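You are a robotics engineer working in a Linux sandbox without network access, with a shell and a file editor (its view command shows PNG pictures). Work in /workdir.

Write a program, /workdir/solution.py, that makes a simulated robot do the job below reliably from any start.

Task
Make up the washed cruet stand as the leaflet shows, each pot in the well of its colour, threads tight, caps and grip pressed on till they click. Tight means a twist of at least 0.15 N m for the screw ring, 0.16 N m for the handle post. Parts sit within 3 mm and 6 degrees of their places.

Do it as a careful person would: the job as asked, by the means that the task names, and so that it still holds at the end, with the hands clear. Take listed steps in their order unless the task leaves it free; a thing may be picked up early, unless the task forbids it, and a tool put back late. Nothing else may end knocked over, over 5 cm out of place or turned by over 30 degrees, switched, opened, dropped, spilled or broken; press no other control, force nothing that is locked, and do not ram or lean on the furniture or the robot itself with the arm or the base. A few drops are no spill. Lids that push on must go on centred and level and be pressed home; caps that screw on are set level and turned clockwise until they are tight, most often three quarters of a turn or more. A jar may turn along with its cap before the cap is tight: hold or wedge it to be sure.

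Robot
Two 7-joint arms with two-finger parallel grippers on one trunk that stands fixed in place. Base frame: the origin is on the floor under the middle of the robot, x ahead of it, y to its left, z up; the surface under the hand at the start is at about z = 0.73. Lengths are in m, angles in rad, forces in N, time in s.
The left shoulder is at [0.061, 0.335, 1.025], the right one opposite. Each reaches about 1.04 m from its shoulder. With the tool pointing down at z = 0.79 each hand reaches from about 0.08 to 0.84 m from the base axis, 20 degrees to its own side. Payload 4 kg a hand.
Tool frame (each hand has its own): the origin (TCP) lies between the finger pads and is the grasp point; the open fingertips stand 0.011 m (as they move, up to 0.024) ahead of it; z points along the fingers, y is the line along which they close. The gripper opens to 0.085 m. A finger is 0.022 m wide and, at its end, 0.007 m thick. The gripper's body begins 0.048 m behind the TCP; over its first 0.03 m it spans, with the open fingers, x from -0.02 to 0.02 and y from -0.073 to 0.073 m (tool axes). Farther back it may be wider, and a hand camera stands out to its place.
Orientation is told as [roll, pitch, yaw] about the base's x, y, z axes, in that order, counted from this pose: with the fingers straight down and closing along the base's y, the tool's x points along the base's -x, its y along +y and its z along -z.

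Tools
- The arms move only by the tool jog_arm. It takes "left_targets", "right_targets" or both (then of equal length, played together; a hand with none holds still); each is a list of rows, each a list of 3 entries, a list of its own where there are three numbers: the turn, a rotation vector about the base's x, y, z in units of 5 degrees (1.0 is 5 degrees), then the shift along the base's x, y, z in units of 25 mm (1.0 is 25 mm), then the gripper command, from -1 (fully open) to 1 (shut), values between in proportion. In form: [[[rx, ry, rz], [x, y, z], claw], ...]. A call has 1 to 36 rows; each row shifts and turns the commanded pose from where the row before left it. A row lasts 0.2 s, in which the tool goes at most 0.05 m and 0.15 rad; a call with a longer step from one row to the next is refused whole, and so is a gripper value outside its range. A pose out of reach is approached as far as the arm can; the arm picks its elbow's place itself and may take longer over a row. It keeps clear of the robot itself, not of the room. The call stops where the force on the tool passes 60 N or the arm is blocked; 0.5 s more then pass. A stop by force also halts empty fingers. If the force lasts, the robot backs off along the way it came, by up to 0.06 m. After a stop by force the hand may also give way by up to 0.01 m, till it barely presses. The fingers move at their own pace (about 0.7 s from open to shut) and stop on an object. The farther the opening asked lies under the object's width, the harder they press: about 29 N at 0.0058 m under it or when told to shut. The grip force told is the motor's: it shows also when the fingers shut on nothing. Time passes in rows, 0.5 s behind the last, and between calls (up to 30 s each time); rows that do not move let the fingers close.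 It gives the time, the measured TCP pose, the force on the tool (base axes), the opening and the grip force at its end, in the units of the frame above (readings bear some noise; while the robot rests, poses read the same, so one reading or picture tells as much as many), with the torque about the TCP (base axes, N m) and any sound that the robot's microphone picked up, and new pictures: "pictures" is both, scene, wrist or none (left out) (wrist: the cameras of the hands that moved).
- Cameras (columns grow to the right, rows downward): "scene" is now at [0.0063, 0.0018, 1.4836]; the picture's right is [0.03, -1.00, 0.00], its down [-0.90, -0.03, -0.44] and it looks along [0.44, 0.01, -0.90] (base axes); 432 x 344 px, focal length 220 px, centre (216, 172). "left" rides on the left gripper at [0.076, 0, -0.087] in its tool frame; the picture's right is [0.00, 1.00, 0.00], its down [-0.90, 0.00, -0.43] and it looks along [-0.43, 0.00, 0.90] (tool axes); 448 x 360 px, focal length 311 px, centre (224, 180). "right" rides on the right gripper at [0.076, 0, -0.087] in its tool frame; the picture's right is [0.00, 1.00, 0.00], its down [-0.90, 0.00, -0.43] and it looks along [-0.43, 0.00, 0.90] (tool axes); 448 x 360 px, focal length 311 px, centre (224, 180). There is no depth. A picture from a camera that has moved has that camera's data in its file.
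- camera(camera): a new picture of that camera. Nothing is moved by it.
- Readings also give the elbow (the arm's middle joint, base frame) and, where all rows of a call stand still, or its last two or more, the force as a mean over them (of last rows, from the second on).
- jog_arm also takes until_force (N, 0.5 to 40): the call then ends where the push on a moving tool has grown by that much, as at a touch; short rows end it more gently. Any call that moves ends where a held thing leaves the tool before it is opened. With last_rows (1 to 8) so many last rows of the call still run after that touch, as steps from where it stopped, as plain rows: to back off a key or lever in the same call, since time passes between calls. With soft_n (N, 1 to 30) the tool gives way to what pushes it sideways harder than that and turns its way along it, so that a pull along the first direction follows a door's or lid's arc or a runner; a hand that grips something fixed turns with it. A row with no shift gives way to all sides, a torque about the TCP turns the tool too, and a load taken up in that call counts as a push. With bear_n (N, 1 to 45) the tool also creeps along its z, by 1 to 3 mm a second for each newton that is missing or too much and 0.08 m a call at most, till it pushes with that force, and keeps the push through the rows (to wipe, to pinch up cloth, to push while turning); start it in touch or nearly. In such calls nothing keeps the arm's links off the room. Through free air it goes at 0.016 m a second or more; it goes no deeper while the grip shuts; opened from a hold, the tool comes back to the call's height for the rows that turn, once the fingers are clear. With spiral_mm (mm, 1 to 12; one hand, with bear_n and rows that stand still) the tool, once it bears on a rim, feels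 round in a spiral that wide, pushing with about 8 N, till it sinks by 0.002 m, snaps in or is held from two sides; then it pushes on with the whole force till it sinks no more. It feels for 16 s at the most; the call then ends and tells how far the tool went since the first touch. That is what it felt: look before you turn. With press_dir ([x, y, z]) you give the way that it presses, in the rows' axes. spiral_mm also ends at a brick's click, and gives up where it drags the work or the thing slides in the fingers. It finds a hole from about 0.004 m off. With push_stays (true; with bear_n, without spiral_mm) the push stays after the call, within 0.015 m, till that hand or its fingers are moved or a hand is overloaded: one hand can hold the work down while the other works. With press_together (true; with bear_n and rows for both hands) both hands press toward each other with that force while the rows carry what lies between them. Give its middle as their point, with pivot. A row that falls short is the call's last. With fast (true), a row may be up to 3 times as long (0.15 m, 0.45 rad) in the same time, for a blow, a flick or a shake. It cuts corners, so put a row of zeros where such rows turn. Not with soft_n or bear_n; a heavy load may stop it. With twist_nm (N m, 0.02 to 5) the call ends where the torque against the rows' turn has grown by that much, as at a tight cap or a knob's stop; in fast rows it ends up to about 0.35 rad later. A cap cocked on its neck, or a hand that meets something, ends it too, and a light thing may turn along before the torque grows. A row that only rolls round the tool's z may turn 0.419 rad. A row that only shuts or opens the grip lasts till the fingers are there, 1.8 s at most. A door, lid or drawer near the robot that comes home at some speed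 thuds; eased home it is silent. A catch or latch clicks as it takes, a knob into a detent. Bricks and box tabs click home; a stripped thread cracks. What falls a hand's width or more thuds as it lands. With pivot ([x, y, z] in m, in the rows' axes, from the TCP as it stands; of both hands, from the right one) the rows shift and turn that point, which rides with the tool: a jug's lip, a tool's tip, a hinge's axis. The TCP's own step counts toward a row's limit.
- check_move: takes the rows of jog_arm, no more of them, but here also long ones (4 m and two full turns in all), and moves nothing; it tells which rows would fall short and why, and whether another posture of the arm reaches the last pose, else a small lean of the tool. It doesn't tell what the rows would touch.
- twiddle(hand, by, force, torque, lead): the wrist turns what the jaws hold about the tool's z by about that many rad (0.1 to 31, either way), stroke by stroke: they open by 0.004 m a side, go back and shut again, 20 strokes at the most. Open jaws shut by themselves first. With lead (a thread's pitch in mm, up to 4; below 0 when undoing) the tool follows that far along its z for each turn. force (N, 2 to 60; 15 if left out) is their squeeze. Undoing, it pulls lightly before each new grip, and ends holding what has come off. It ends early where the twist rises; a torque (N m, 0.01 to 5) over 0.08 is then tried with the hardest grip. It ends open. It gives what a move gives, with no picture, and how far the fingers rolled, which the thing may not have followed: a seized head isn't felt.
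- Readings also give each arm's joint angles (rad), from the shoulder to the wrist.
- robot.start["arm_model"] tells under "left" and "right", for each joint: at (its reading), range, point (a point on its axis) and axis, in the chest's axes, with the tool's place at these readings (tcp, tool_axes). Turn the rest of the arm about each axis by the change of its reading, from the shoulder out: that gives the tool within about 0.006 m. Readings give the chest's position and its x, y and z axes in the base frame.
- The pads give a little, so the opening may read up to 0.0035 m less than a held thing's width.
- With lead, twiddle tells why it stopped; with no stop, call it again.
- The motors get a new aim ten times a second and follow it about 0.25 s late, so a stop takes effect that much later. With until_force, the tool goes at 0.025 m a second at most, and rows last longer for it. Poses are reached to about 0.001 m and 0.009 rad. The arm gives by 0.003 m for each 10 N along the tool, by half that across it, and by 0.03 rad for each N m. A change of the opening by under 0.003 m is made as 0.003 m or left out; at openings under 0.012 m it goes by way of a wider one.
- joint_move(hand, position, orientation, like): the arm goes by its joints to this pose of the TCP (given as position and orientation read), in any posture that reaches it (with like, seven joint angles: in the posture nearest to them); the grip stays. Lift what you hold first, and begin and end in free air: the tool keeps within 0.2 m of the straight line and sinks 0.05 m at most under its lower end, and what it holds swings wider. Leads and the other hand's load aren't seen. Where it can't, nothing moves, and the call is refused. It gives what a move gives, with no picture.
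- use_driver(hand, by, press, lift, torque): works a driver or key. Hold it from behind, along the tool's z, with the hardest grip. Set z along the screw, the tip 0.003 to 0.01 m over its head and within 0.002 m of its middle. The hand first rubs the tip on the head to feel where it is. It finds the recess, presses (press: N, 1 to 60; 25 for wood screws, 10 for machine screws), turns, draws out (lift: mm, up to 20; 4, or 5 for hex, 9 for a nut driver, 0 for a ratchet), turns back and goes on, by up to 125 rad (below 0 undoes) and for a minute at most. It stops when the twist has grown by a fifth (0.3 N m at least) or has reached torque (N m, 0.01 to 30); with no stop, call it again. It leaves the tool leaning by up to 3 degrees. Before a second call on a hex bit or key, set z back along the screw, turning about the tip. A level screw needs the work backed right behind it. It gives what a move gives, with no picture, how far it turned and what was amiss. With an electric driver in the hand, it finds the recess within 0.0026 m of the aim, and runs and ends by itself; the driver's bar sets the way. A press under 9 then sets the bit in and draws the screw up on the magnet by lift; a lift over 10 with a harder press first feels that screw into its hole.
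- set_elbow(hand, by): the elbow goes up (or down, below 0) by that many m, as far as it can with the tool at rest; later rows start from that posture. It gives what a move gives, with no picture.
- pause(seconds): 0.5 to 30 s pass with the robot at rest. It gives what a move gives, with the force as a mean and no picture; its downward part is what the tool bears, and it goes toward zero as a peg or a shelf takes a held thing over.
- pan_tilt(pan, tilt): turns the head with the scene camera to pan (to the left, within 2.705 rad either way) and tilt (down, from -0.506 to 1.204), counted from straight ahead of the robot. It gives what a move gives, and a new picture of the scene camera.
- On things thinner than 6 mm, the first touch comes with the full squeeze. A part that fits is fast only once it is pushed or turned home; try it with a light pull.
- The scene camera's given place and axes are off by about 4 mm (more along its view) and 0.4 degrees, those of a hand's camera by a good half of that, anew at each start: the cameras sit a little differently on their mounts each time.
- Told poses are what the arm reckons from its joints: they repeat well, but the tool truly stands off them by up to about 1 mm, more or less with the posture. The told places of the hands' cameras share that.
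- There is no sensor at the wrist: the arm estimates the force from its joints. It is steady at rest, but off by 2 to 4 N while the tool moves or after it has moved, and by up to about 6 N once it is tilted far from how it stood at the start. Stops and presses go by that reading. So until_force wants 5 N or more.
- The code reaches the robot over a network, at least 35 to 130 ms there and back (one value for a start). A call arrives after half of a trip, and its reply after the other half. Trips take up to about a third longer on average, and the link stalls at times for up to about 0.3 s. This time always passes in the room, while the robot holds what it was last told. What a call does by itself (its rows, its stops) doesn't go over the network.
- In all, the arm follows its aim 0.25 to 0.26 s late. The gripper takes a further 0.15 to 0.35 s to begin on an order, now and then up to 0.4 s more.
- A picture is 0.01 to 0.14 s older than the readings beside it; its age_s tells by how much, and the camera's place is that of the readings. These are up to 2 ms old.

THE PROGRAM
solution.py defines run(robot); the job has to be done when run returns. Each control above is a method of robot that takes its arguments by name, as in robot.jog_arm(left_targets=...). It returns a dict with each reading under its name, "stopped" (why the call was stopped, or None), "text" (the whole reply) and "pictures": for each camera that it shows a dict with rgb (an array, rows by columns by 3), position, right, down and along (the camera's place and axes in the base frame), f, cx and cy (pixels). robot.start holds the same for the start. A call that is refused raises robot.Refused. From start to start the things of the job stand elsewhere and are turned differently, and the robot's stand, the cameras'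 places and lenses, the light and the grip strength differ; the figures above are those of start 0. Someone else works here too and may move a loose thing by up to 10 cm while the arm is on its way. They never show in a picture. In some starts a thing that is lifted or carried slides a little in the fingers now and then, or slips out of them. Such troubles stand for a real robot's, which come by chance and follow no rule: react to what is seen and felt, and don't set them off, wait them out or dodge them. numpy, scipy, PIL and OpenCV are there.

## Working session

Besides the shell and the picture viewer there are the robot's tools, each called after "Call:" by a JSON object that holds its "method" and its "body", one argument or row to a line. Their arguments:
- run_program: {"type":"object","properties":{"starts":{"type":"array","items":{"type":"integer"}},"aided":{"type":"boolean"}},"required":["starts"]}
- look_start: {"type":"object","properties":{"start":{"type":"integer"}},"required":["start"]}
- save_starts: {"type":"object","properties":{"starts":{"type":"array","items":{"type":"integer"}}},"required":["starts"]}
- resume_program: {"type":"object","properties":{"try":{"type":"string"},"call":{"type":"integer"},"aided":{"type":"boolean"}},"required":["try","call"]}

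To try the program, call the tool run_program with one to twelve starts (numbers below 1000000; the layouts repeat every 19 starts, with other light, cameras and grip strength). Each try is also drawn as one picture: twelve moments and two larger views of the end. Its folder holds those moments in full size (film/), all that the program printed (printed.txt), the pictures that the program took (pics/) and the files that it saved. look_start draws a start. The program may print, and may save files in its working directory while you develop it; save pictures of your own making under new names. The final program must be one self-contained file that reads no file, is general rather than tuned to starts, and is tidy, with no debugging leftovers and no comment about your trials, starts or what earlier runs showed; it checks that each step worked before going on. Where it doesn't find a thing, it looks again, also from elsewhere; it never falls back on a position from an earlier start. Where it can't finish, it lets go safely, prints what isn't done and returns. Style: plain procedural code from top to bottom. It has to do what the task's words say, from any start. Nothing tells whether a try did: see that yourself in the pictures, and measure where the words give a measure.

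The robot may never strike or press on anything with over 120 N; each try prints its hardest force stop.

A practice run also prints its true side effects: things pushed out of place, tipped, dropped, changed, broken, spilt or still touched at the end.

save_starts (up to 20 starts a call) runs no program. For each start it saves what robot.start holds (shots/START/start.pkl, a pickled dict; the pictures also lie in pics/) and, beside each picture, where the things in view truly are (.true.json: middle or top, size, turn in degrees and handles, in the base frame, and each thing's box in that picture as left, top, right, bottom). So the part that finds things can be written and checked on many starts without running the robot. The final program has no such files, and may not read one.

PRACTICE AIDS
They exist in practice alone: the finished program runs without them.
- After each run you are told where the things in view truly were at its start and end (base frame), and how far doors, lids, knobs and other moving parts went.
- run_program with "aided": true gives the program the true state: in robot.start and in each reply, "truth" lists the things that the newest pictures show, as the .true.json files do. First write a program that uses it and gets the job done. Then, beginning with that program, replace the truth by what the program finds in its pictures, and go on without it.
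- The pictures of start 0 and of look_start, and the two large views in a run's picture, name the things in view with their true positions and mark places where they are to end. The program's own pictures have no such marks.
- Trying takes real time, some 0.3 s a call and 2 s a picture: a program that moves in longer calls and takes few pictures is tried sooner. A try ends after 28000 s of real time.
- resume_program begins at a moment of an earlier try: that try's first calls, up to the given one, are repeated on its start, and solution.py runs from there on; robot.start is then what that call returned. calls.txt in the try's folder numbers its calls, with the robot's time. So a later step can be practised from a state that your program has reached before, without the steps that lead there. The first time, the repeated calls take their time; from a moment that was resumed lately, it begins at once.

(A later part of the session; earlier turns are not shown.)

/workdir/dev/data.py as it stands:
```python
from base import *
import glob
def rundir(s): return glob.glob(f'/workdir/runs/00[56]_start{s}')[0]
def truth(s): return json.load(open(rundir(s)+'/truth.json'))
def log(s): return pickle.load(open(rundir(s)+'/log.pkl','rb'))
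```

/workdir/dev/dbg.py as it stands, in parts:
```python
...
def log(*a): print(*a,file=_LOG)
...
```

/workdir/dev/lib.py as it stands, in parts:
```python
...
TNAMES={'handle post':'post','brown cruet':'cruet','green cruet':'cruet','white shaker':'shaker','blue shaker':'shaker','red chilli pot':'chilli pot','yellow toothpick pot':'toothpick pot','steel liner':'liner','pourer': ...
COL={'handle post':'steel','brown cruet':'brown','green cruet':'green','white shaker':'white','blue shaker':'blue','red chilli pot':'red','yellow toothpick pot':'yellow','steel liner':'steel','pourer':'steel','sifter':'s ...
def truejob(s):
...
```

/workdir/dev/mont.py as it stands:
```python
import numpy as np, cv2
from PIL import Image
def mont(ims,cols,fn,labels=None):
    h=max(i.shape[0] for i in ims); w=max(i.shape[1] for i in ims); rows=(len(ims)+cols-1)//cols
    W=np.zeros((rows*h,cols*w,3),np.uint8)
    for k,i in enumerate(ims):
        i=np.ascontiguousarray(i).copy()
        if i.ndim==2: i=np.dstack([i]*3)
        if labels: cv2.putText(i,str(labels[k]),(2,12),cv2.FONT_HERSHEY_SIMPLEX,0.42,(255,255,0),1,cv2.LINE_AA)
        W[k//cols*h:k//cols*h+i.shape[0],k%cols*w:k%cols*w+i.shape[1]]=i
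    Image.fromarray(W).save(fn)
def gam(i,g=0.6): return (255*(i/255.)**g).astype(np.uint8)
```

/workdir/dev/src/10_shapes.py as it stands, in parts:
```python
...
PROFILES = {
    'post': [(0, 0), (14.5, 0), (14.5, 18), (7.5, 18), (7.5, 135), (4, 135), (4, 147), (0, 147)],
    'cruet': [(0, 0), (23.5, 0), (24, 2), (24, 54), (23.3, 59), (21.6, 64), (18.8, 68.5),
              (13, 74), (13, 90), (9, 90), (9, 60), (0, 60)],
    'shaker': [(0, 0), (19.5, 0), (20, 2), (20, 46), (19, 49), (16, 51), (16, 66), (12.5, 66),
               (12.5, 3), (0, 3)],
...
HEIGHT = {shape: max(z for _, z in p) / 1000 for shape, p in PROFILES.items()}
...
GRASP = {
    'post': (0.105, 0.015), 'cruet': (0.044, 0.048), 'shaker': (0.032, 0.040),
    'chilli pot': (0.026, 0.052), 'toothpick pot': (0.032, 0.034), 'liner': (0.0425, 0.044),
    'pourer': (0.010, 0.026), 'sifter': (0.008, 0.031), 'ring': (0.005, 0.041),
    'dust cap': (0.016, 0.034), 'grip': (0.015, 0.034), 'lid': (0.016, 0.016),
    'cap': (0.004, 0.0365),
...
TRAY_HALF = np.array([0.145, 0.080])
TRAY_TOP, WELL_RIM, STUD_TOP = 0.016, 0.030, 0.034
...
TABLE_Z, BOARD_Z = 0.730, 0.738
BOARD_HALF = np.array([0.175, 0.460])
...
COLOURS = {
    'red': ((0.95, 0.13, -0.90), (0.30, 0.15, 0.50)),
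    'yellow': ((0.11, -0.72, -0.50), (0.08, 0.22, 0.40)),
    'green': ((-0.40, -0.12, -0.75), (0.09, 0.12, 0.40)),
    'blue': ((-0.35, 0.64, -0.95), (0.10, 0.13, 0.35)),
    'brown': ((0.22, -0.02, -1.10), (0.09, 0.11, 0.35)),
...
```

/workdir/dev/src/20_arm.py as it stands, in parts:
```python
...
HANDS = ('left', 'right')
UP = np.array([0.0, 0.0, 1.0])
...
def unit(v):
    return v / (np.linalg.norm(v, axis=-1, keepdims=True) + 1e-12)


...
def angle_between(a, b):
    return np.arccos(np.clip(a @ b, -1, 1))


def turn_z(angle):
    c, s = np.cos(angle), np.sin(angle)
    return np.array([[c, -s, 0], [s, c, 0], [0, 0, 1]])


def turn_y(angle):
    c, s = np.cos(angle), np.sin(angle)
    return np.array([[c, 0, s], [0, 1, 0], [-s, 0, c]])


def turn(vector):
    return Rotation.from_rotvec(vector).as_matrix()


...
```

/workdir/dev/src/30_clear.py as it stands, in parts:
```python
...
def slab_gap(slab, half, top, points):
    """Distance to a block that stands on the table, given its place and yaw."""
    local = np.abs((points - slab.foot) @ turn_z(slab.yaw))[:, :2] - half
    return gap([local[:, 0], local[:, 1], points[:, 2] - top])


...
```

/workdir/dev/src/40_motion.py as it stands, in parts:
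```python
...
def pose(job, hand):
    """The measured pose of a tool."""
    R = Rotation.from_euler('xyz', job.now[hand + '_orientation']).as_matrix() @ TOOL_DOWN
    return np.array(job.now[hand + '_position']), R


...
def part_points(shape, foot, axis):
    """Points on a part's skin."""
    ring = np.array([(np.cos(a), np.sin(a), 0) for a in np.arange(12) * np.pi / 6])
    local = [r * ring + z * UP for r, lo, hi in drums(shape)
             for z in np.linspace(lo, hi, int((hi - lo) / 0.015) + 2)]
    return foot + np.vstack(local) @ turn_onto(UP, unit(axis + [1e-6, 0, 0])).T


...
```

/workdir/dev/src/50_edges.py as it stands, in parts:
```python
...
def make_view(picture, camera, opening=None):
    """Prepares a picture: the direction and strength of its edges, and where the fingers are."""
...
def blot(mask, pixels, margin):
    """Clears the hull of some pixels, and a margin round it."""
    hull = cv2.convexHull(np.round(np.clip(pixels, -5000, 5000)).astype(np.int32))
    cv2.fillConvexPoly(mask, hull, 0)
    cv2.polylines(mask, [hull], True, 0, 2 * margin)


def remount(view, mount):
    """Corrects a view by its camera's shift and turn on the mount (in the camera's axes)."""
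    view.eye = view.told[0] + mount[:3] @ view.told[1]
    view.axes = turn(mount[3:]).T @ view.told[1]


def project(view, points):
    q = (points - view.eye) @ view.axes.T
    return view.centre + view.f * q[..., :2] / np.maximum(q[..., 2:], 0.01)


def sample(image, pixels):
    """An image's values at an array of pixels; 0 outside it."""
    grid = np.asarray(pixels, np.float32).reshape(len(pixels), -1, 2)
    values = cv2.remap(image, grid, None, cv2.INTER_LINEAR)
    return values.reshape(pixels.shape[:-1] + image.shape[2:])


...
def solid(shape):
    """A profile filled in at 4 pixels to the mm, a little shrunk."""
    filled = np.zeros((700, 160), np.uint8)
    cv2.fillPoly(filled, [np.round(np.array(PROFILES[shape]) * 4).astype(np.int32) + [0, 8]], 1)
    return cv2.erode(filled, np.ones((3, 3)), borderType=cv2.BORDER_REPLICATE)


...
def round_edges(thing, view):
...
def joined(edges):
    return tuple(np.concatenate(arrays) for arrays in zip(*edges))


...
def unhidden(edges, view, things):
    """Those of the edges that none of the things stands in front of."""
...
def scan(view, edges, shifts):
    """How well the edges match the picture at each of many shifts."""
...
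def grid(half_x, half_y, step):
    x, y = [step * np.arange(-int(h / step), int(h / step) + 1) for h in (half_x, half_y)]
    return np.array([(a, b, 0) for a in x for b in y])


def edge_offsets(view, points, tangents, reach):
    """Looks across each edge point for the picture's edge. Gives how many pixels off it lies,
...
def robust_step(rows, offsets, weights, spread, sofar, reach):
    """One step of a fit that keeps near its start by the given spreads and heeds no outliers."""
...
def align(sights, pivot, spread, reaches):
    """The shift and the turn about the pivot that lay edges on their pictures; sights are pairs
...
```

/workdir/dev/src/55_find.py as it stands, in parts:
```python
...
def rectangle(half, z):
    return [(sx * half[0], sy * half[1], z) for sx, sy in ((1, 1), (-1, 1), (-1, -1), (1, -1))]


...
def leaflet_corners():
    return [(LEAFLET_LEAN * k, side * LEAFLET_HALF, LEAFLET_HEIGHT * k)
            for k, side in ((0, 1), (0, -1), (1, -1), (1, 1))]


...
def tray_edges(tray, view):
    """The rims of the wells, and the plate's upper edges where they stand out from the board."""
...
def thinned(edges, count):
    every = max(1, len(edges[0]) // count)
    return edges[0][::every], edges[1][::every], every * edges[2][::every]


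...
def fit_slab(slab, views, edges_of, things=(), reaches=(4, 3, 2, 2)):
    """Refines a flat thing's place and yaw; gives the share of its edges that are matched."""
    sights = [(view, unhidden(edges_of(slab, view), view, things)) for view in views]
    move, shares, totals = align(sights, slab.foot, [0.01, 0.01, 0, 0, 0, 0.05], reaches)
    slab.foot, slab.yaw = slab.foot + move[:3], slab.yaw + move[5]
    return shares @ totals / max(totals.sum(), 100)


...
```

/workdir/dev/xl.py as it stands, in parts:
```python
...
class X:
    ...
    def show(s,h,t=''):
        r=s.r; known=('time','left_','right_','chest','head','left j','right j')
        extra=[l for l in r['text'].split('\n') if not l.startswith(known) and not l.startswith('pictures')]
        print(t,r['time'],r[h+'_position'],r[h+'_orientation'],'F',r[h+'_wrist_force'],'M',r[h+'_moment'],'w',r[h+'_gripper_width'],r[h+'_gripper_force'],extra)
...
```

View /workdir/view/a.png

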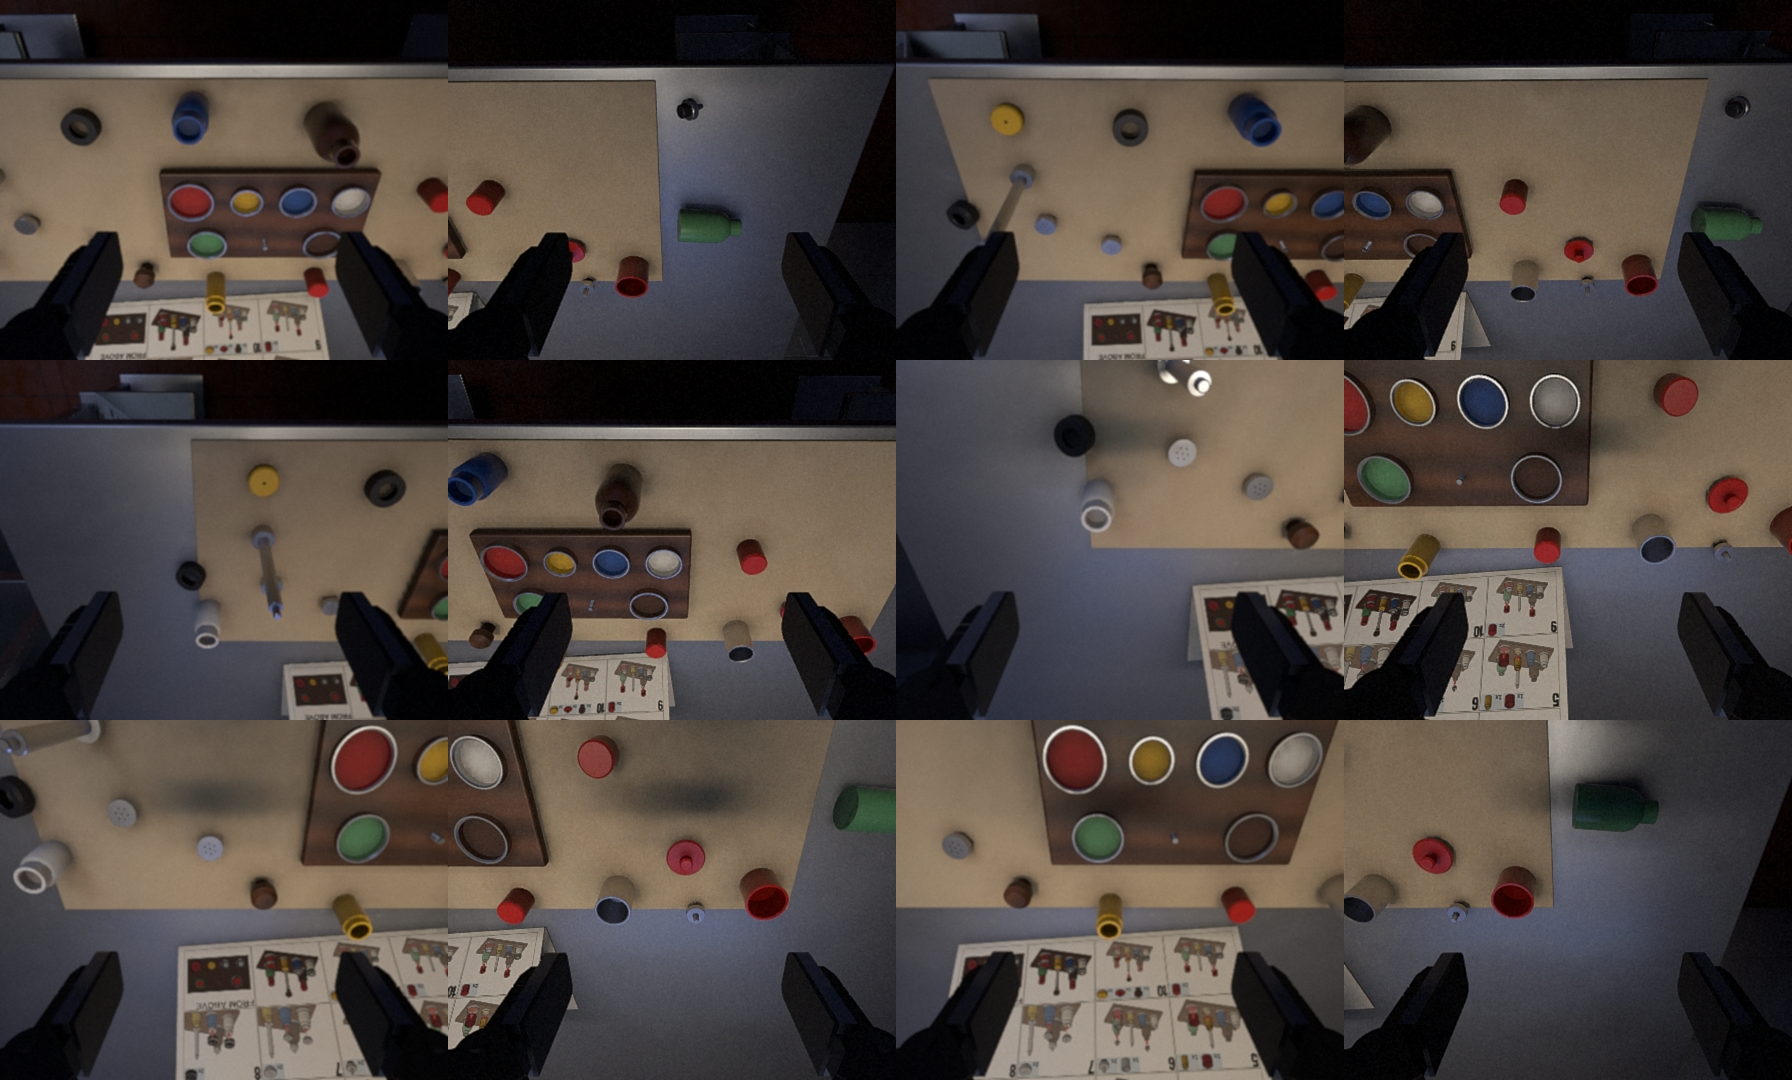

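```bash
cd /workdir && cat >> dev/src/55_find.py <<'E'


def calibrate(job, views):
    """Fits the tray and the hand cameras' places on their mounts to views from several sides."""
    spread = np.array([0.002] * 3 + [0.004] * 3)
    spread = np.r_[spread, spread, 0.02, 0.02, 0.0007, 0.05, np.full(3 * len(views), 0.0003)]
    fitted, start = np.zeros(len(spread)), SimpleNamespace(**vars(job.tray))
    for reach in (6, 5, 4, 3, 2, 2, 2):
        found = []
        for k, view in enumerate(views):
            points, tangents, weights = unhidden(tray_edges(job.tray, view), view, [])
            if len(points) < 20:
                continue
            points = points + fitted[16 + 3 * k:19 + 3 * k] + fitted[14] * UP
            offsets, clear, pull = edge_offsets(view, points, tangents, reach)
            rows, mount = np.zeros((len(points), len(spread))), 6 * HANDS.index(view.camera)
            rows[:, mount:mount + 3] = -pull @ view.axes.T
            rows[:, mount + 3:mount + 6] = -np.cross(points - view.eye, pull) @ view.axes.T
            rows[:, 12:15] = rows[:, 16 + 3 * k:19 + 3 * k] = pull
            rows[:, 15] = np.cross(points - job.tray.foot, pull)[:, 2]
            found.append((rows, offsets, clear * weights))
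        fitted += robust_step(*joined(found), spread, fitted, reach)
        job.tray.foot, job.tray.yaw = start.foot + [*fitted[12:14], 0], start.yaw + fitted[15]
        job.mounts = dict(zip(HANDS, fitted[:12].reshape(2, 6)))
        for view in views:
            remount(view, job.mounts[view.camera])
    return fitted
E
cat > dev/t_cal.py <<'E'
from lib import *
np.set_printoptions(suppress=True,linewidth=200)
for s in (8,5):
    L=pickle.load(open(f'/workdir/runs/008_start{s}/log.pkl','rb'))
    for sel in (range(12),[0,2,4,6,8,10],[0,1,2,4,6,7,10,11],[1,3,5,7,9,11]):
        job=truejob(s); true=SimpleNamespace(**vars(job.tray)); job.tray.foot=job.tray.foot+[.004,-.003,0]; job.tray.yaw+=.01
        vs=[make_view(L[i]['pic'],L[i]['cam'],.085) for i in sel]; t0=time.time()
        f=calibrate(job,vs)
        print(s,len(vs),np.round(f[:12]*1000,1),'tray',np.round((job.tray.foot-true.foot)[:2]*1000,1),'z %.1f'%(f[14]*1000),round(np.degrees(job.tray.yaw-true.yaw),2),'view rms %.2f'%(f[16:].std()*1000),'%.1fs'%(time.time()-t0))
    for v in vs:
        t=SimpleNamespace(**vars(job.tray)); q=fit_slab(t,[v],tray_edges); print('   ',v.camera,round(q,2),np.round((t.foot-job.tray.foot)*1000,1),round(np.degrees(t.yaw-job.tray.yaw),2))
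E
python3 dev/t_cal.py
```

```text
8 12 [ 2.2  2.   2.1 -0.  -6.   3.2  0.8  0.3 -0.  -1.5  2.8 -3. ] tray [0.6 0.7] z 0.1 0.37 view rms 0.19 0.4s
8 6 [ 1.8  1.8  2.  -0.8 -4.8  2.3  0.6  0.4 -0.  -1.8  3.  -3.7] tray [0.6 0.6] z 0.1 0.42 view rms 0.14 0.1s
8 8 [ 2.4  1.7  2.  -0.9 -6.6  1.5  0.4  0.7 -0.1 -0.5  4.  -3.7] tray [0.6 0.7] z 0.1 0.43 view rms 0.18 0.2s
8 6 [ 2.1  2.1  2.2  0.3 -5.4  2.8  0.8  0.2 -0.  -1.   3.4 -3.7] tray [0.6 0.7] z 0.1 0.42 view rms 0.19 0.1s
    left 0.83 [-0.5 -0.   0. ] -0.02
    left 0.75 [0.2 0.1 0. ] 0.08
    left 0.85 [-0.4 -0.  -0. ] -0.01
    right 0.84 [ 0.4  0.2 -0. ] 0.0
    right 0.81 [ 0.2 -0.2  0. ] -0.01
    right 0.85 [ 0.2 -0.1 -0. ] -0.01
5 12 [-1.7  1.5 -2.4  3.8  0.5 -0.5  1.5  1.9 -1.2 -2.  -3.4  0.1] tray [0.3 0.1] z 0.0 0.01 view rms 0.46 0.3s
5 6 [-1.8  1.5 -1.9  4.  -0.1 -0.2  1.5  1.8 -0.7 -2.4 -2.7  0.5] tray [0.3 0.1] z -0.4 0.01 view rms 0.46 0.1s
5 8 [-2.1  1.  -2.   3.2  1.1 -1.1  2.   1.9 -0.7 -2.5 -4.2 -1.5] tray [0.3 0.1] z -0.5 0.08 view rms 0.47 0.2s
5 6 [-1.6  1.1 -2.3  3.3  1.5 -1.4  1.2  1.7 -1.  -1.6 -3.  -0.8] tray [0.3 0.1] z -0.2 0.06 view rms 0.40 0.1s
    left 0.86 [-0.2 -0.9 -0. ] 0.03
    left 0.79 [-0.5 -0.  -0. ] -0.06
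    left 0.85 [-0.8 -0.1 -0. ] 0.03
    right 0.84 [ 0.2  0.9 -0. ] -0.01
    right 0.84 [0.4 0.1 0. ] 0.02
    right 0.85 [ 0.7 -0.  -0. ] 0.01
```

```bash
cd /workdir && sed -i 's/^    return fitted$//' dev/src/55_find.py && python3 - <<'E'
s=open('/workdir/dev/src/55_find.py').read().rstrip('\n')+'\n'
open('/workdir/dev/src/55_find.py','w').write(s)
E
cat > dev/src/57_parts.py <<'E'


# ---------------------------------------------------------------------------------------------
# Finding the parts. A part has a shape, a colour, a foot and an axis.
# ---------------------------------------------------------------------------------------------

@lru_cache(maxsize=None)
def balance_point(shape):
    """The height of a shape's centre of mass over its foot."""
    filled = solid(shape) @ (np.arange(160) + 0.5)
    return (filled @ np.arange(len(filled)) / filled.sum() - 8) / 4000


@lru_cache(maxsize=None)
def rests(shape):
    """The angles from upright at which a shape lies still on level ground."""
    profile = np.array(PROFILES[shape], np.float32)
    hull = cv2.convexHull(np.vstack([profile, profile * np.float32([-1, 1])]))[:, 0]
    centre, angles = np.array([0, 1000 * balance_point(shape)]), []
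    for a, b in zip(hull, np.roll(hull, -1, axis=0)):
        if (a + b)[0] >= 0 and (centre - a) @ unit(b - a) > 1 and (centre - b) @ unit(a - b) > 1:
            angles.append(float(np.arccos(np.clip(unit(b - a)[0], -1, 1))))
    return sorted(angles)


def middle_of(part):
    return part.foot + part.axis * HEIGHT[part.shape] / 2


def tilt_of(part):
    return angle_between(part.axis, UP)


def ground_under(job, points):
    local = np.abs((points - job.board.foot) @ turn_z(job.board.yaw))[..., :2]
    return np.where((local < BOARD_HALF).all(axis=-1), BOARD_Z, TABLE_Z)


def laid(shape, centre, polar, azimuth):
    """A shape that rests on the level of a point, with its middle over that point."""
    axis = turn_z(azimuth) @ turn_y(polar) @ UP
    lowest = min(z * np.cos(polar) - r * np.sin(polar) for r, z in PROFILES[shape]) / 1000
    foot = centre - (axis - axis[2] * UP) * HEIGHT[shape] / 2 - lowest * UP
    return SimpleNamespace(shape=shape, foot=foot, axis=axis)


def sees(view, points):
    """Which of the points lie in the picture, clear of the fingers."""
    return sample(view.free, project(view, np.atleast_2d(points)))[:] > 0.9


def views_of(views, point, most=4):
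    """The nearest views in which the surroundings of a point show."""
    about = point + grid(0.012, 0.012, 0.012)
    showing = [view for view in views if sees(view, about).mean() > 0.6]
    return sorted(showing, key=lambda view: np.linalg.norm(view.eye - point))[:most]


def tones(view, pixels):
    """Median log red/green, blue/green and brightness at some pixels."""
    r, g, b = np.median(np.log(sample(view.image, pixels) + 6), axis=0)
    return np.array([r - g, b - g, (r + g + b) / 3])


def colour_fits(job, part, views):
    """For each colour, how well it suits what the views show of a part (0 at best)."""
    found = []
    for view in views:
        if view.board is None:
            points = job.board.foot + (BOARD_Z - TABLE_Z) * UP + grid(0.16, 0.44, 0.02)
            points = points[sees(view, points) & (slab_gap(job.tray, TRAY_HALF, 1, points) > 0.02)]
            view.board = tones(view, project(view, points)) if len(points) > 5 else np.nan
        points = unhidden(round_edges(part, view), view, [])[0]
        if len(points) > 5 and np.isfinite(view.board).all():
            pixels = project(view, 0.72 * points + 0.28 * points.mean(axis=0))
            found.append(tones(view, pixels) - view.board)
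    seen = np.median(found, axis=0) if found else None
    return {colour: -np.log1p((((seen - mean) / spread) ** 2).sum() / 4) if found else 0.0
            for colour, (mean, spread) in COLOURS.items()}


def fit_part(part, views, others=(), level=False, reaches=(4, 3, 2)):
    """Refines a part's pose. Notes the share of its edges that are matched, and a score that
    grows with their length."""
    for stage in (reaches[:-1], reaches[-1:]):
        sights = [(view, unhidden(round_edges(part, view), view, others)) for view in views]
        spread = [0.005, 0.005] + ([0.0005, 0, 0, 0] if level else [0.004, 0.15, 0.15, 0.15])
        pivot = middle_of(part)
        move, shares, totals = align(sights, pivot, spread, stage)
        part.foot = pivot + move[:3] + turn(move[3:]) @ (part.foot - pivot)
        part.axis = turn(move[3:]) @ part.axis
    part.share = shares @ totals / max(totals.sum(), 15)
    part.score = (part.share - 0.3) * np.sqrt(totals.sum() / max(1, len(totals)))
    return part


def busy_spots(job, views, points, known):
    """Those of the points round which the views show edges that the known things don't explain."""
    total, count = np.zeros(len(points)), np.zeros(len(points))
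    for view in views:
        unexplained = view.free.copy()
        for corners in ([job.tray.foot + turn_z(job.tray.yaw) @ c for z in (0, WELL_RIM)
                         for c in rectangle(TRAY_HALF, z)],
                        job.leaflet.foot + np.array(leaflet_corners()) @ turn_z(job.leaflet.yaw).T):
            blot(unexplained, project(view, np.array(corners)), 3)
        for part in known:
            blot(unexplained, project(view, part_points(part.shape, part.foot, part.axis)), 4)
        field = view.field[..., :2] * unexplained[..., None]
        strength = np.linalg.norm(field, axis=2)
        field *= np.clip(3 * strength - 0.8, 0, 1)[..., None]
        size = 0.011 * view.f / (1.15 * (view.eye[2] - BOARD_Z))
        blurred = cv2.GaussianBlur(np.dstack([field, np.linalg.norm(field, axis=2)]), (0, 0), size)
        bent = size * (blurred[..., 2] - np.linalg.norm(blurred[..., :2], axis=2))
        pixels = project(view, points)
        shows = sample(cv2.GaussianBlur(unexplained, (0, 0), size / 2), pixels) > 0.6
        total += shows * np.log(sample(bent, pixels) + 0.1)
        count += shows
    busy, spots = np.where(count > 0, np.exp(total / np.maximum(count, 1)) - 0.1, 0), []
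    while busy.max() > 0.15:
        spots.append(points[busy.argmax()])
        if DEBUG: DEBUG.append((spots[-1], busy.max()))
        busy[np.linalg.norm(points - spots[-1], axis=1) < 0.03] = 0
    return spots


def guesses(job, views, spot, shapes, toppled):
    """The poses near a spot that suit the views best, one for each shape and way of lying."""
    found = []
    for shape in shapes:
        reach = 0.021 + toppled * HEIGHT[shape] / 3
        shifts = grid(reach, reach, 0.003)
        for polar in ([0.4] + rests(shape)[1:] if toppled else [0.0]):
            count = int(max(1, np.sin(polar) * max(16, 330 * HEIGHT[shape]))) * (polar > 1) or 8
            best = None
            for azimuth in np.arange(count if 0 < polar < 3 else 1) * 2 * np.pi / count:
                part = laid(shape, np.array([*spot[:2], TABLE_Z]), polar, azimuth)
                if not 0 < polar < 1:
                    shifts[:, 2] = ground_under(job, spot + shifts) - TABLE_Z
                else:
                    shifts[:, 2] = 0
                edges = [thinned(round_edges(part, view), 40) for view in views]
                scores = sum(scan(view, e, shifts) for view, e in zip(views, edges))
                scores /= np.sqrt(len(views) * sum(e[2].sum() for e in edges))
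                if best is None or scores.max() > best.score:
                    part.foot, part.score, best = part.foot + shifts[scores.argmax()], scores.max(), part
            best.level = not toppled
            found.append(best)
    return sorted(found, key=lambda part: -part.score)
DEBUG=[]
E
cat > dev/mkviews.py <<'E'
# survey views of a layout with the mounts fitted to the truth (stand-in for the calibration)
from lib import *
def trueparts(s):
    out=[]
    for t in data.truth(s):
        if t['name'] in TNAMES:
            sh=TNAMES[t['name']]; c=np.array(t['centre'])
            out.append(SimpleNamespace(shape=sh,colour=COL[t['name']],centre=c,tilt=t['tilt'],foot=c-UP*HEIGHT[sh]/2,axis=UP.copy()))
    return out
def surveyed(s):
    job=truejob(s); L=data.log(s); vs=[make_view(e['pic'],e['cam'],.085) for e in L[1:]]
    P=[p for p in trueparts(s) if p.tilt<1]
    try: m=pickle.load(open(f'/workdir/dev/cache/m{s}.pkl','rb'))
    except FileNotFoundError:
        m={}
        for h in HANDS:
            x=np.zeros(6); sp=np.array([.002]*3+[.004]*3)
            for reach in (6,5,4,3,2,2):
                F=[]
                for v in vs:
                    if v.camera!=h: continue
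                    pts,tg,w=unhidden(joined([tray_edges(job.tray,v)]+[round_edges(p,v) for p in P]),v,[])
                    if len(pts)<10: continue
                    o,c,pull=edge_offsets(v,pts,tg,reach)
                    F.append((np.c_[-pull@v.axes.T,-np.cross(pts-v.eye,pull)@v.axes.T],o,c*w))
                x+=robust_step(*joined(F),sp,x,reach)
                for v in vs:
                    if v.camera==h: remount(v,x)
            m[h]=x
        pickle.dump(m,open(f'/workdir/dev/cache/m{s}.pkl','wb'))
    for v in vs: remount(v,m[v.camera])
    job.mounts=m
    return job,vs
E
mkdir -p dev/cache; cat > dev/t_seed.py <<'E'
from mkviews import *
for sh in PROFILES:
    if sh in GRASP: print(sh,round(balance_point(sh)*1000,1),np.round(np.degrees(rests(sh))))
for s in range(19):
    job,vs=surveyed(s); P=trueparts(s); t0=time.time(); DEBUG.clear(); DEBUG.append(None)
    pts=np.array([job.board.foot[0]+.05,job.board.foot[1],BOARD_Z+.012])+grid(.24,.66,.005)
    sp=busy_spots(job,vs,pts,[]); D=DEBUG[1:]; dt=time.time()-t0
    res=[]
    for p in P:
        d=[np.linalg.norm((q-p.centre)[:2]) for q,_ in D]; k=int(np.argmin(d)); res.append((p.shape,p.tilt,round(d[k]*1000),round(D[k][1],2)))
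    false=[round(b,2) for q,b in D if min(np.linalg.norm((q-p.centre)[:2]) for p in P)>.045]
    print(s,len(sp),'%.1fs'%dt,'far',[r for r in res if r[2]>18],'weak',[r for r in res if r[3]<.35],'false',false[:6],len(false))
E
python3 dev/t_seed.py
```

```text
post 53.6 [  0.  93. 180.]
cruet 35.2 [  0.  90. 180.]
shaker 27.7 [  0.  90. 180.]
chilli pot 17.9 [  0.  90. 180.]
toothpick pot 25.9 [  0.  90. 180.]
liner 22.4 [  0.  90. 180.]
pourer 11.6 [  0.  62.  90. 124. 180.]
sifter 8.4 [  0.  63.  90. 180.]
ring 10.9 [  0.  90. 180.]
dust cap 21.6 [  0.  90. 180.]
grip 21.2 [  0.  70.  90. 135. 180.]
lid 8.7 [  0.  90. 135. 180.]
cap 9.6 [  0.  90. 180.]
0 173 0.3s far [('chilli pot', 0, 20, np.float64(1.81))] weak [] false [np.float64(3.61), np.float64(2.24), np.float64(2.17), np.float64(1.58), np.float64(1.36), np.float64(1.24)] 65
1 195 0.3s far [('cruet', 0, 23, np.float64(0.95)), ('cruet', 0, 21, np.float64(1.65)), ('shaker', 0, 20, np.float64(1.12)), ('shaker', 0, 20, np.float64(2.38)), ('liner', 0, 19, np.float64(1.75))] weak [] false [np.float64(2.02), np.float64(1.92), np.float64(1.78), np.float64(1.55), np.float64(1.49), np.float64(1.46)] 78
2 183 0.3s far [('chilli pot', 0, 19, np.float64(3.17)), ('toothpick pot', 0, 22, np.float64(1.7))] weak [] false [np.float64(3.15), np.float64(2.15), np.float64(1.89), np.float64(1.84), np.float64(1.84), np.float64(1.83)] 73
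3 173 0.3s far [('cruet', 0, 20, np.float64(1.0))] weak [] false [np.float64(2.56), np.float64(2.05), np.float64(1.44), np.float64(1.43), np.float64(1.32), np.float64(1.1)] 60
4 180 0.3s far [('cruet', 0, 21, np.float64(1.2)), ('liner', 0, 20, np.float64(2.28))] weak [] false [np.float64(2.74), np.float64(2.55), np.float64(2.32), np.float64(2.05), np.float64(2.03), np.float64(1.83)] 58
5 192 0.3s far [('cruet', 0, 20, np.float64(0.88)), ('shaker', 0, 19, np.float64(2.71)), ('chilli pot', 0, 21, np.float64(3.2))] weak [] false [np.float64(3.21), np.float64(2.24), np.float64(1.72), np.float64(1.68), np.float64(1.67), np.float64(1.53)] 71
6 188 0.3s far [('dust cap', 0, 19, np.float64(2.1))] weak [('cruet', 0, 13, np.float64(0.19))] false [np.float64(3.48), np.float64(2.09), np.float64(2.07), np.float64(2.02), np.float64(1.93), np.float64(1.89)] 76
7 187 0.3s far [('cruet', 0, 20, np.float64(1.44)), ('shaker', 0, 22, np.float64(2.25))] weak [] false [np.float64(2.05), np.float64(1.67), np.float64(1.58), np.float64(1.5), np.float64(1.47), np.float64(1.31)] 67
8 163 0.3s far [('cruet', 0, 20, np.float64(0.77)), ('chilli pot', 0, 20, np.float64(1.12))] weak [] false [np.float64(1.28), np.float64(1.25), np.float64(1.13), np.float64(0.99), np.float64(0.83), np.float64(0.78)] 50
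9 175 0.3s far [('cruet', 0, 19, np.float64(1.68)), ('chilli pot', 14, 25, np.float64(2.38)), ('liner', 22, 22, np.float64(3.13))] weak [] false [np.float64(2.86), np.float64(1.67), np.float64(1.65), np.float64(1.54), np.float64(1.54), np.float64(1.43)] 61
10 175 0.3s far [('cruet', 0, 20, np.float64(1.46))] weak [] false [np.float64(2.75), np.float64(1.9), np.float64(1.76), np.float64(1.52), np.float64(1.51), np.float64(1.48)] 65
11 187 0.3s far [('chilli pot', 0, 21, np.float64(2.45))] weak [('cruet', 92, 18, np.float64(0.27))] false [np.float64(2.11), np.float64(2.01), np.float64(1.86), np.float64(1.48), np.float64(1.46), np.float64(1.44)] 71
12 184 0.3s far [('liner', 19, 29, np.float64(2.55))] weak [] false [np.float64(3.33), np.float64(2.63), np.float64(2.56), np.float64(2.11), np.float64(1.82), np.float64(1.8)] 75
13 174 0.3s far [('cruet', 92, 24, np.float64(0.16)), ('dust cap', 0, 19, np.float64(2.33))] weak [('cruet', 92, 24, np.float64(0.16))] false [np.float64(1.87), np.float64(1.65), np.float64(1.58), np.float64(1.52), np.float64(1.44), np.float64(1.34)] 64
14 194 0.3s far [('chilli pot', 0, 22, np.float64(2.04))] weak [] false [np.float64(3.07), np.float64(2.61), np.float64(1.71), np.float64(1.57), np.float64(1.55), np.float64(1.54)] 83
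15 200 0.3s far [] weak [] false [np.float64(3.07), np.float64(2.23), np.float64(1.88), np.float64(1.82), np.float64(1.64), np.float64(1.63)] 79
16 157 0.3s far [('cruet', 0, 20, np.float64(1.05)), ('shaker', 0, 20, np.float64(2.56)), ('chilli pot', 0, 20, np.float64(2.36)), ('toothpick pot', 0, 19, np.float64(2.45))] weak [] false [np.float64(2.03), np.float64(1.66), np.float64(1.55), np.float64(1.48), np.float64(1.45), np.float64(1.31)] 54
17 194 0.3s far [('liner', 19, 24, np.float64(2.43))] weak [] false [np.float64(2.59), np.float64(2.14), np.float64(2.13), np.float64(1.98), np.float64(1.89), np.float64(1.51)] 72
18 178 0.3s far [('dust cap', 90, 19, np.float64(3.53))] weak [] false [np.float64(3.81), np.float64(2.73), np.float64(2.35), np.float64(1.81), np.float64(1.74), np.float64(1.67)] 65
```

```bash
cd /workdir && sed -i 's/^    while busy.max() > 0.15:/    DEBUG.insert(0, busy.copy())\n&/' dev/src/57_parts.py && cat > dev/t_seed2.py <<'E'
from mkviews import *
ims=[]
for s in (6,13,11,9,12,18):
    job,vs=surveyed(s); P=trueparts(s); DEBUG.clear()
    c=np.array([job.board.foot[0]+.05,job.board.foot[1],BOARD_Z+.012]); pts=c+grid(.24,.66,.005)
    sp=busy_spots(job,vs,pts,[]); nx=2*int(.24/.005)+1; m=DEBUG[0].reshape(nx,-1)[::-1,::-1]
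    im=cv2.applyColorMap(cv2.resize(np.uint8(np.clip(np.sqrt(np.maximum(m,0)/3),0,1)*255),None,fx=3,fy=3),cv2.COLORMAP_INFERNO)[...,::-1].copy()
    for p in P:
        u=int(im.shape[1]/2-(p.centre[1]-c[1])/.005*3); v=int(im.shape[0]/2-(p.centre[0]-c[0])/.005*3); cv2.circle(im,(u,v),3,(0,255,0),1)
    ims.append(im)
mont(ims,2,'view/a.png')
job,vs=surveyed(13); print([(p.shape,p.centre) for p in trueparts(13) if p.tilt>80])
mont([gam(v.image.clip(0,255)) for v in vs if v.camera=='left']+[np.uint8(np.linalg.norm(v.field[...,:2],axis=2)*200+55*v.free) for v in vs if v.camera=='left'],3,'view/b.png')
E
rm -f view/*.png; python3 dev/t_seed2.py
```

```text
[('cruet', array([0.387, 0.457, 0.753]))]
```

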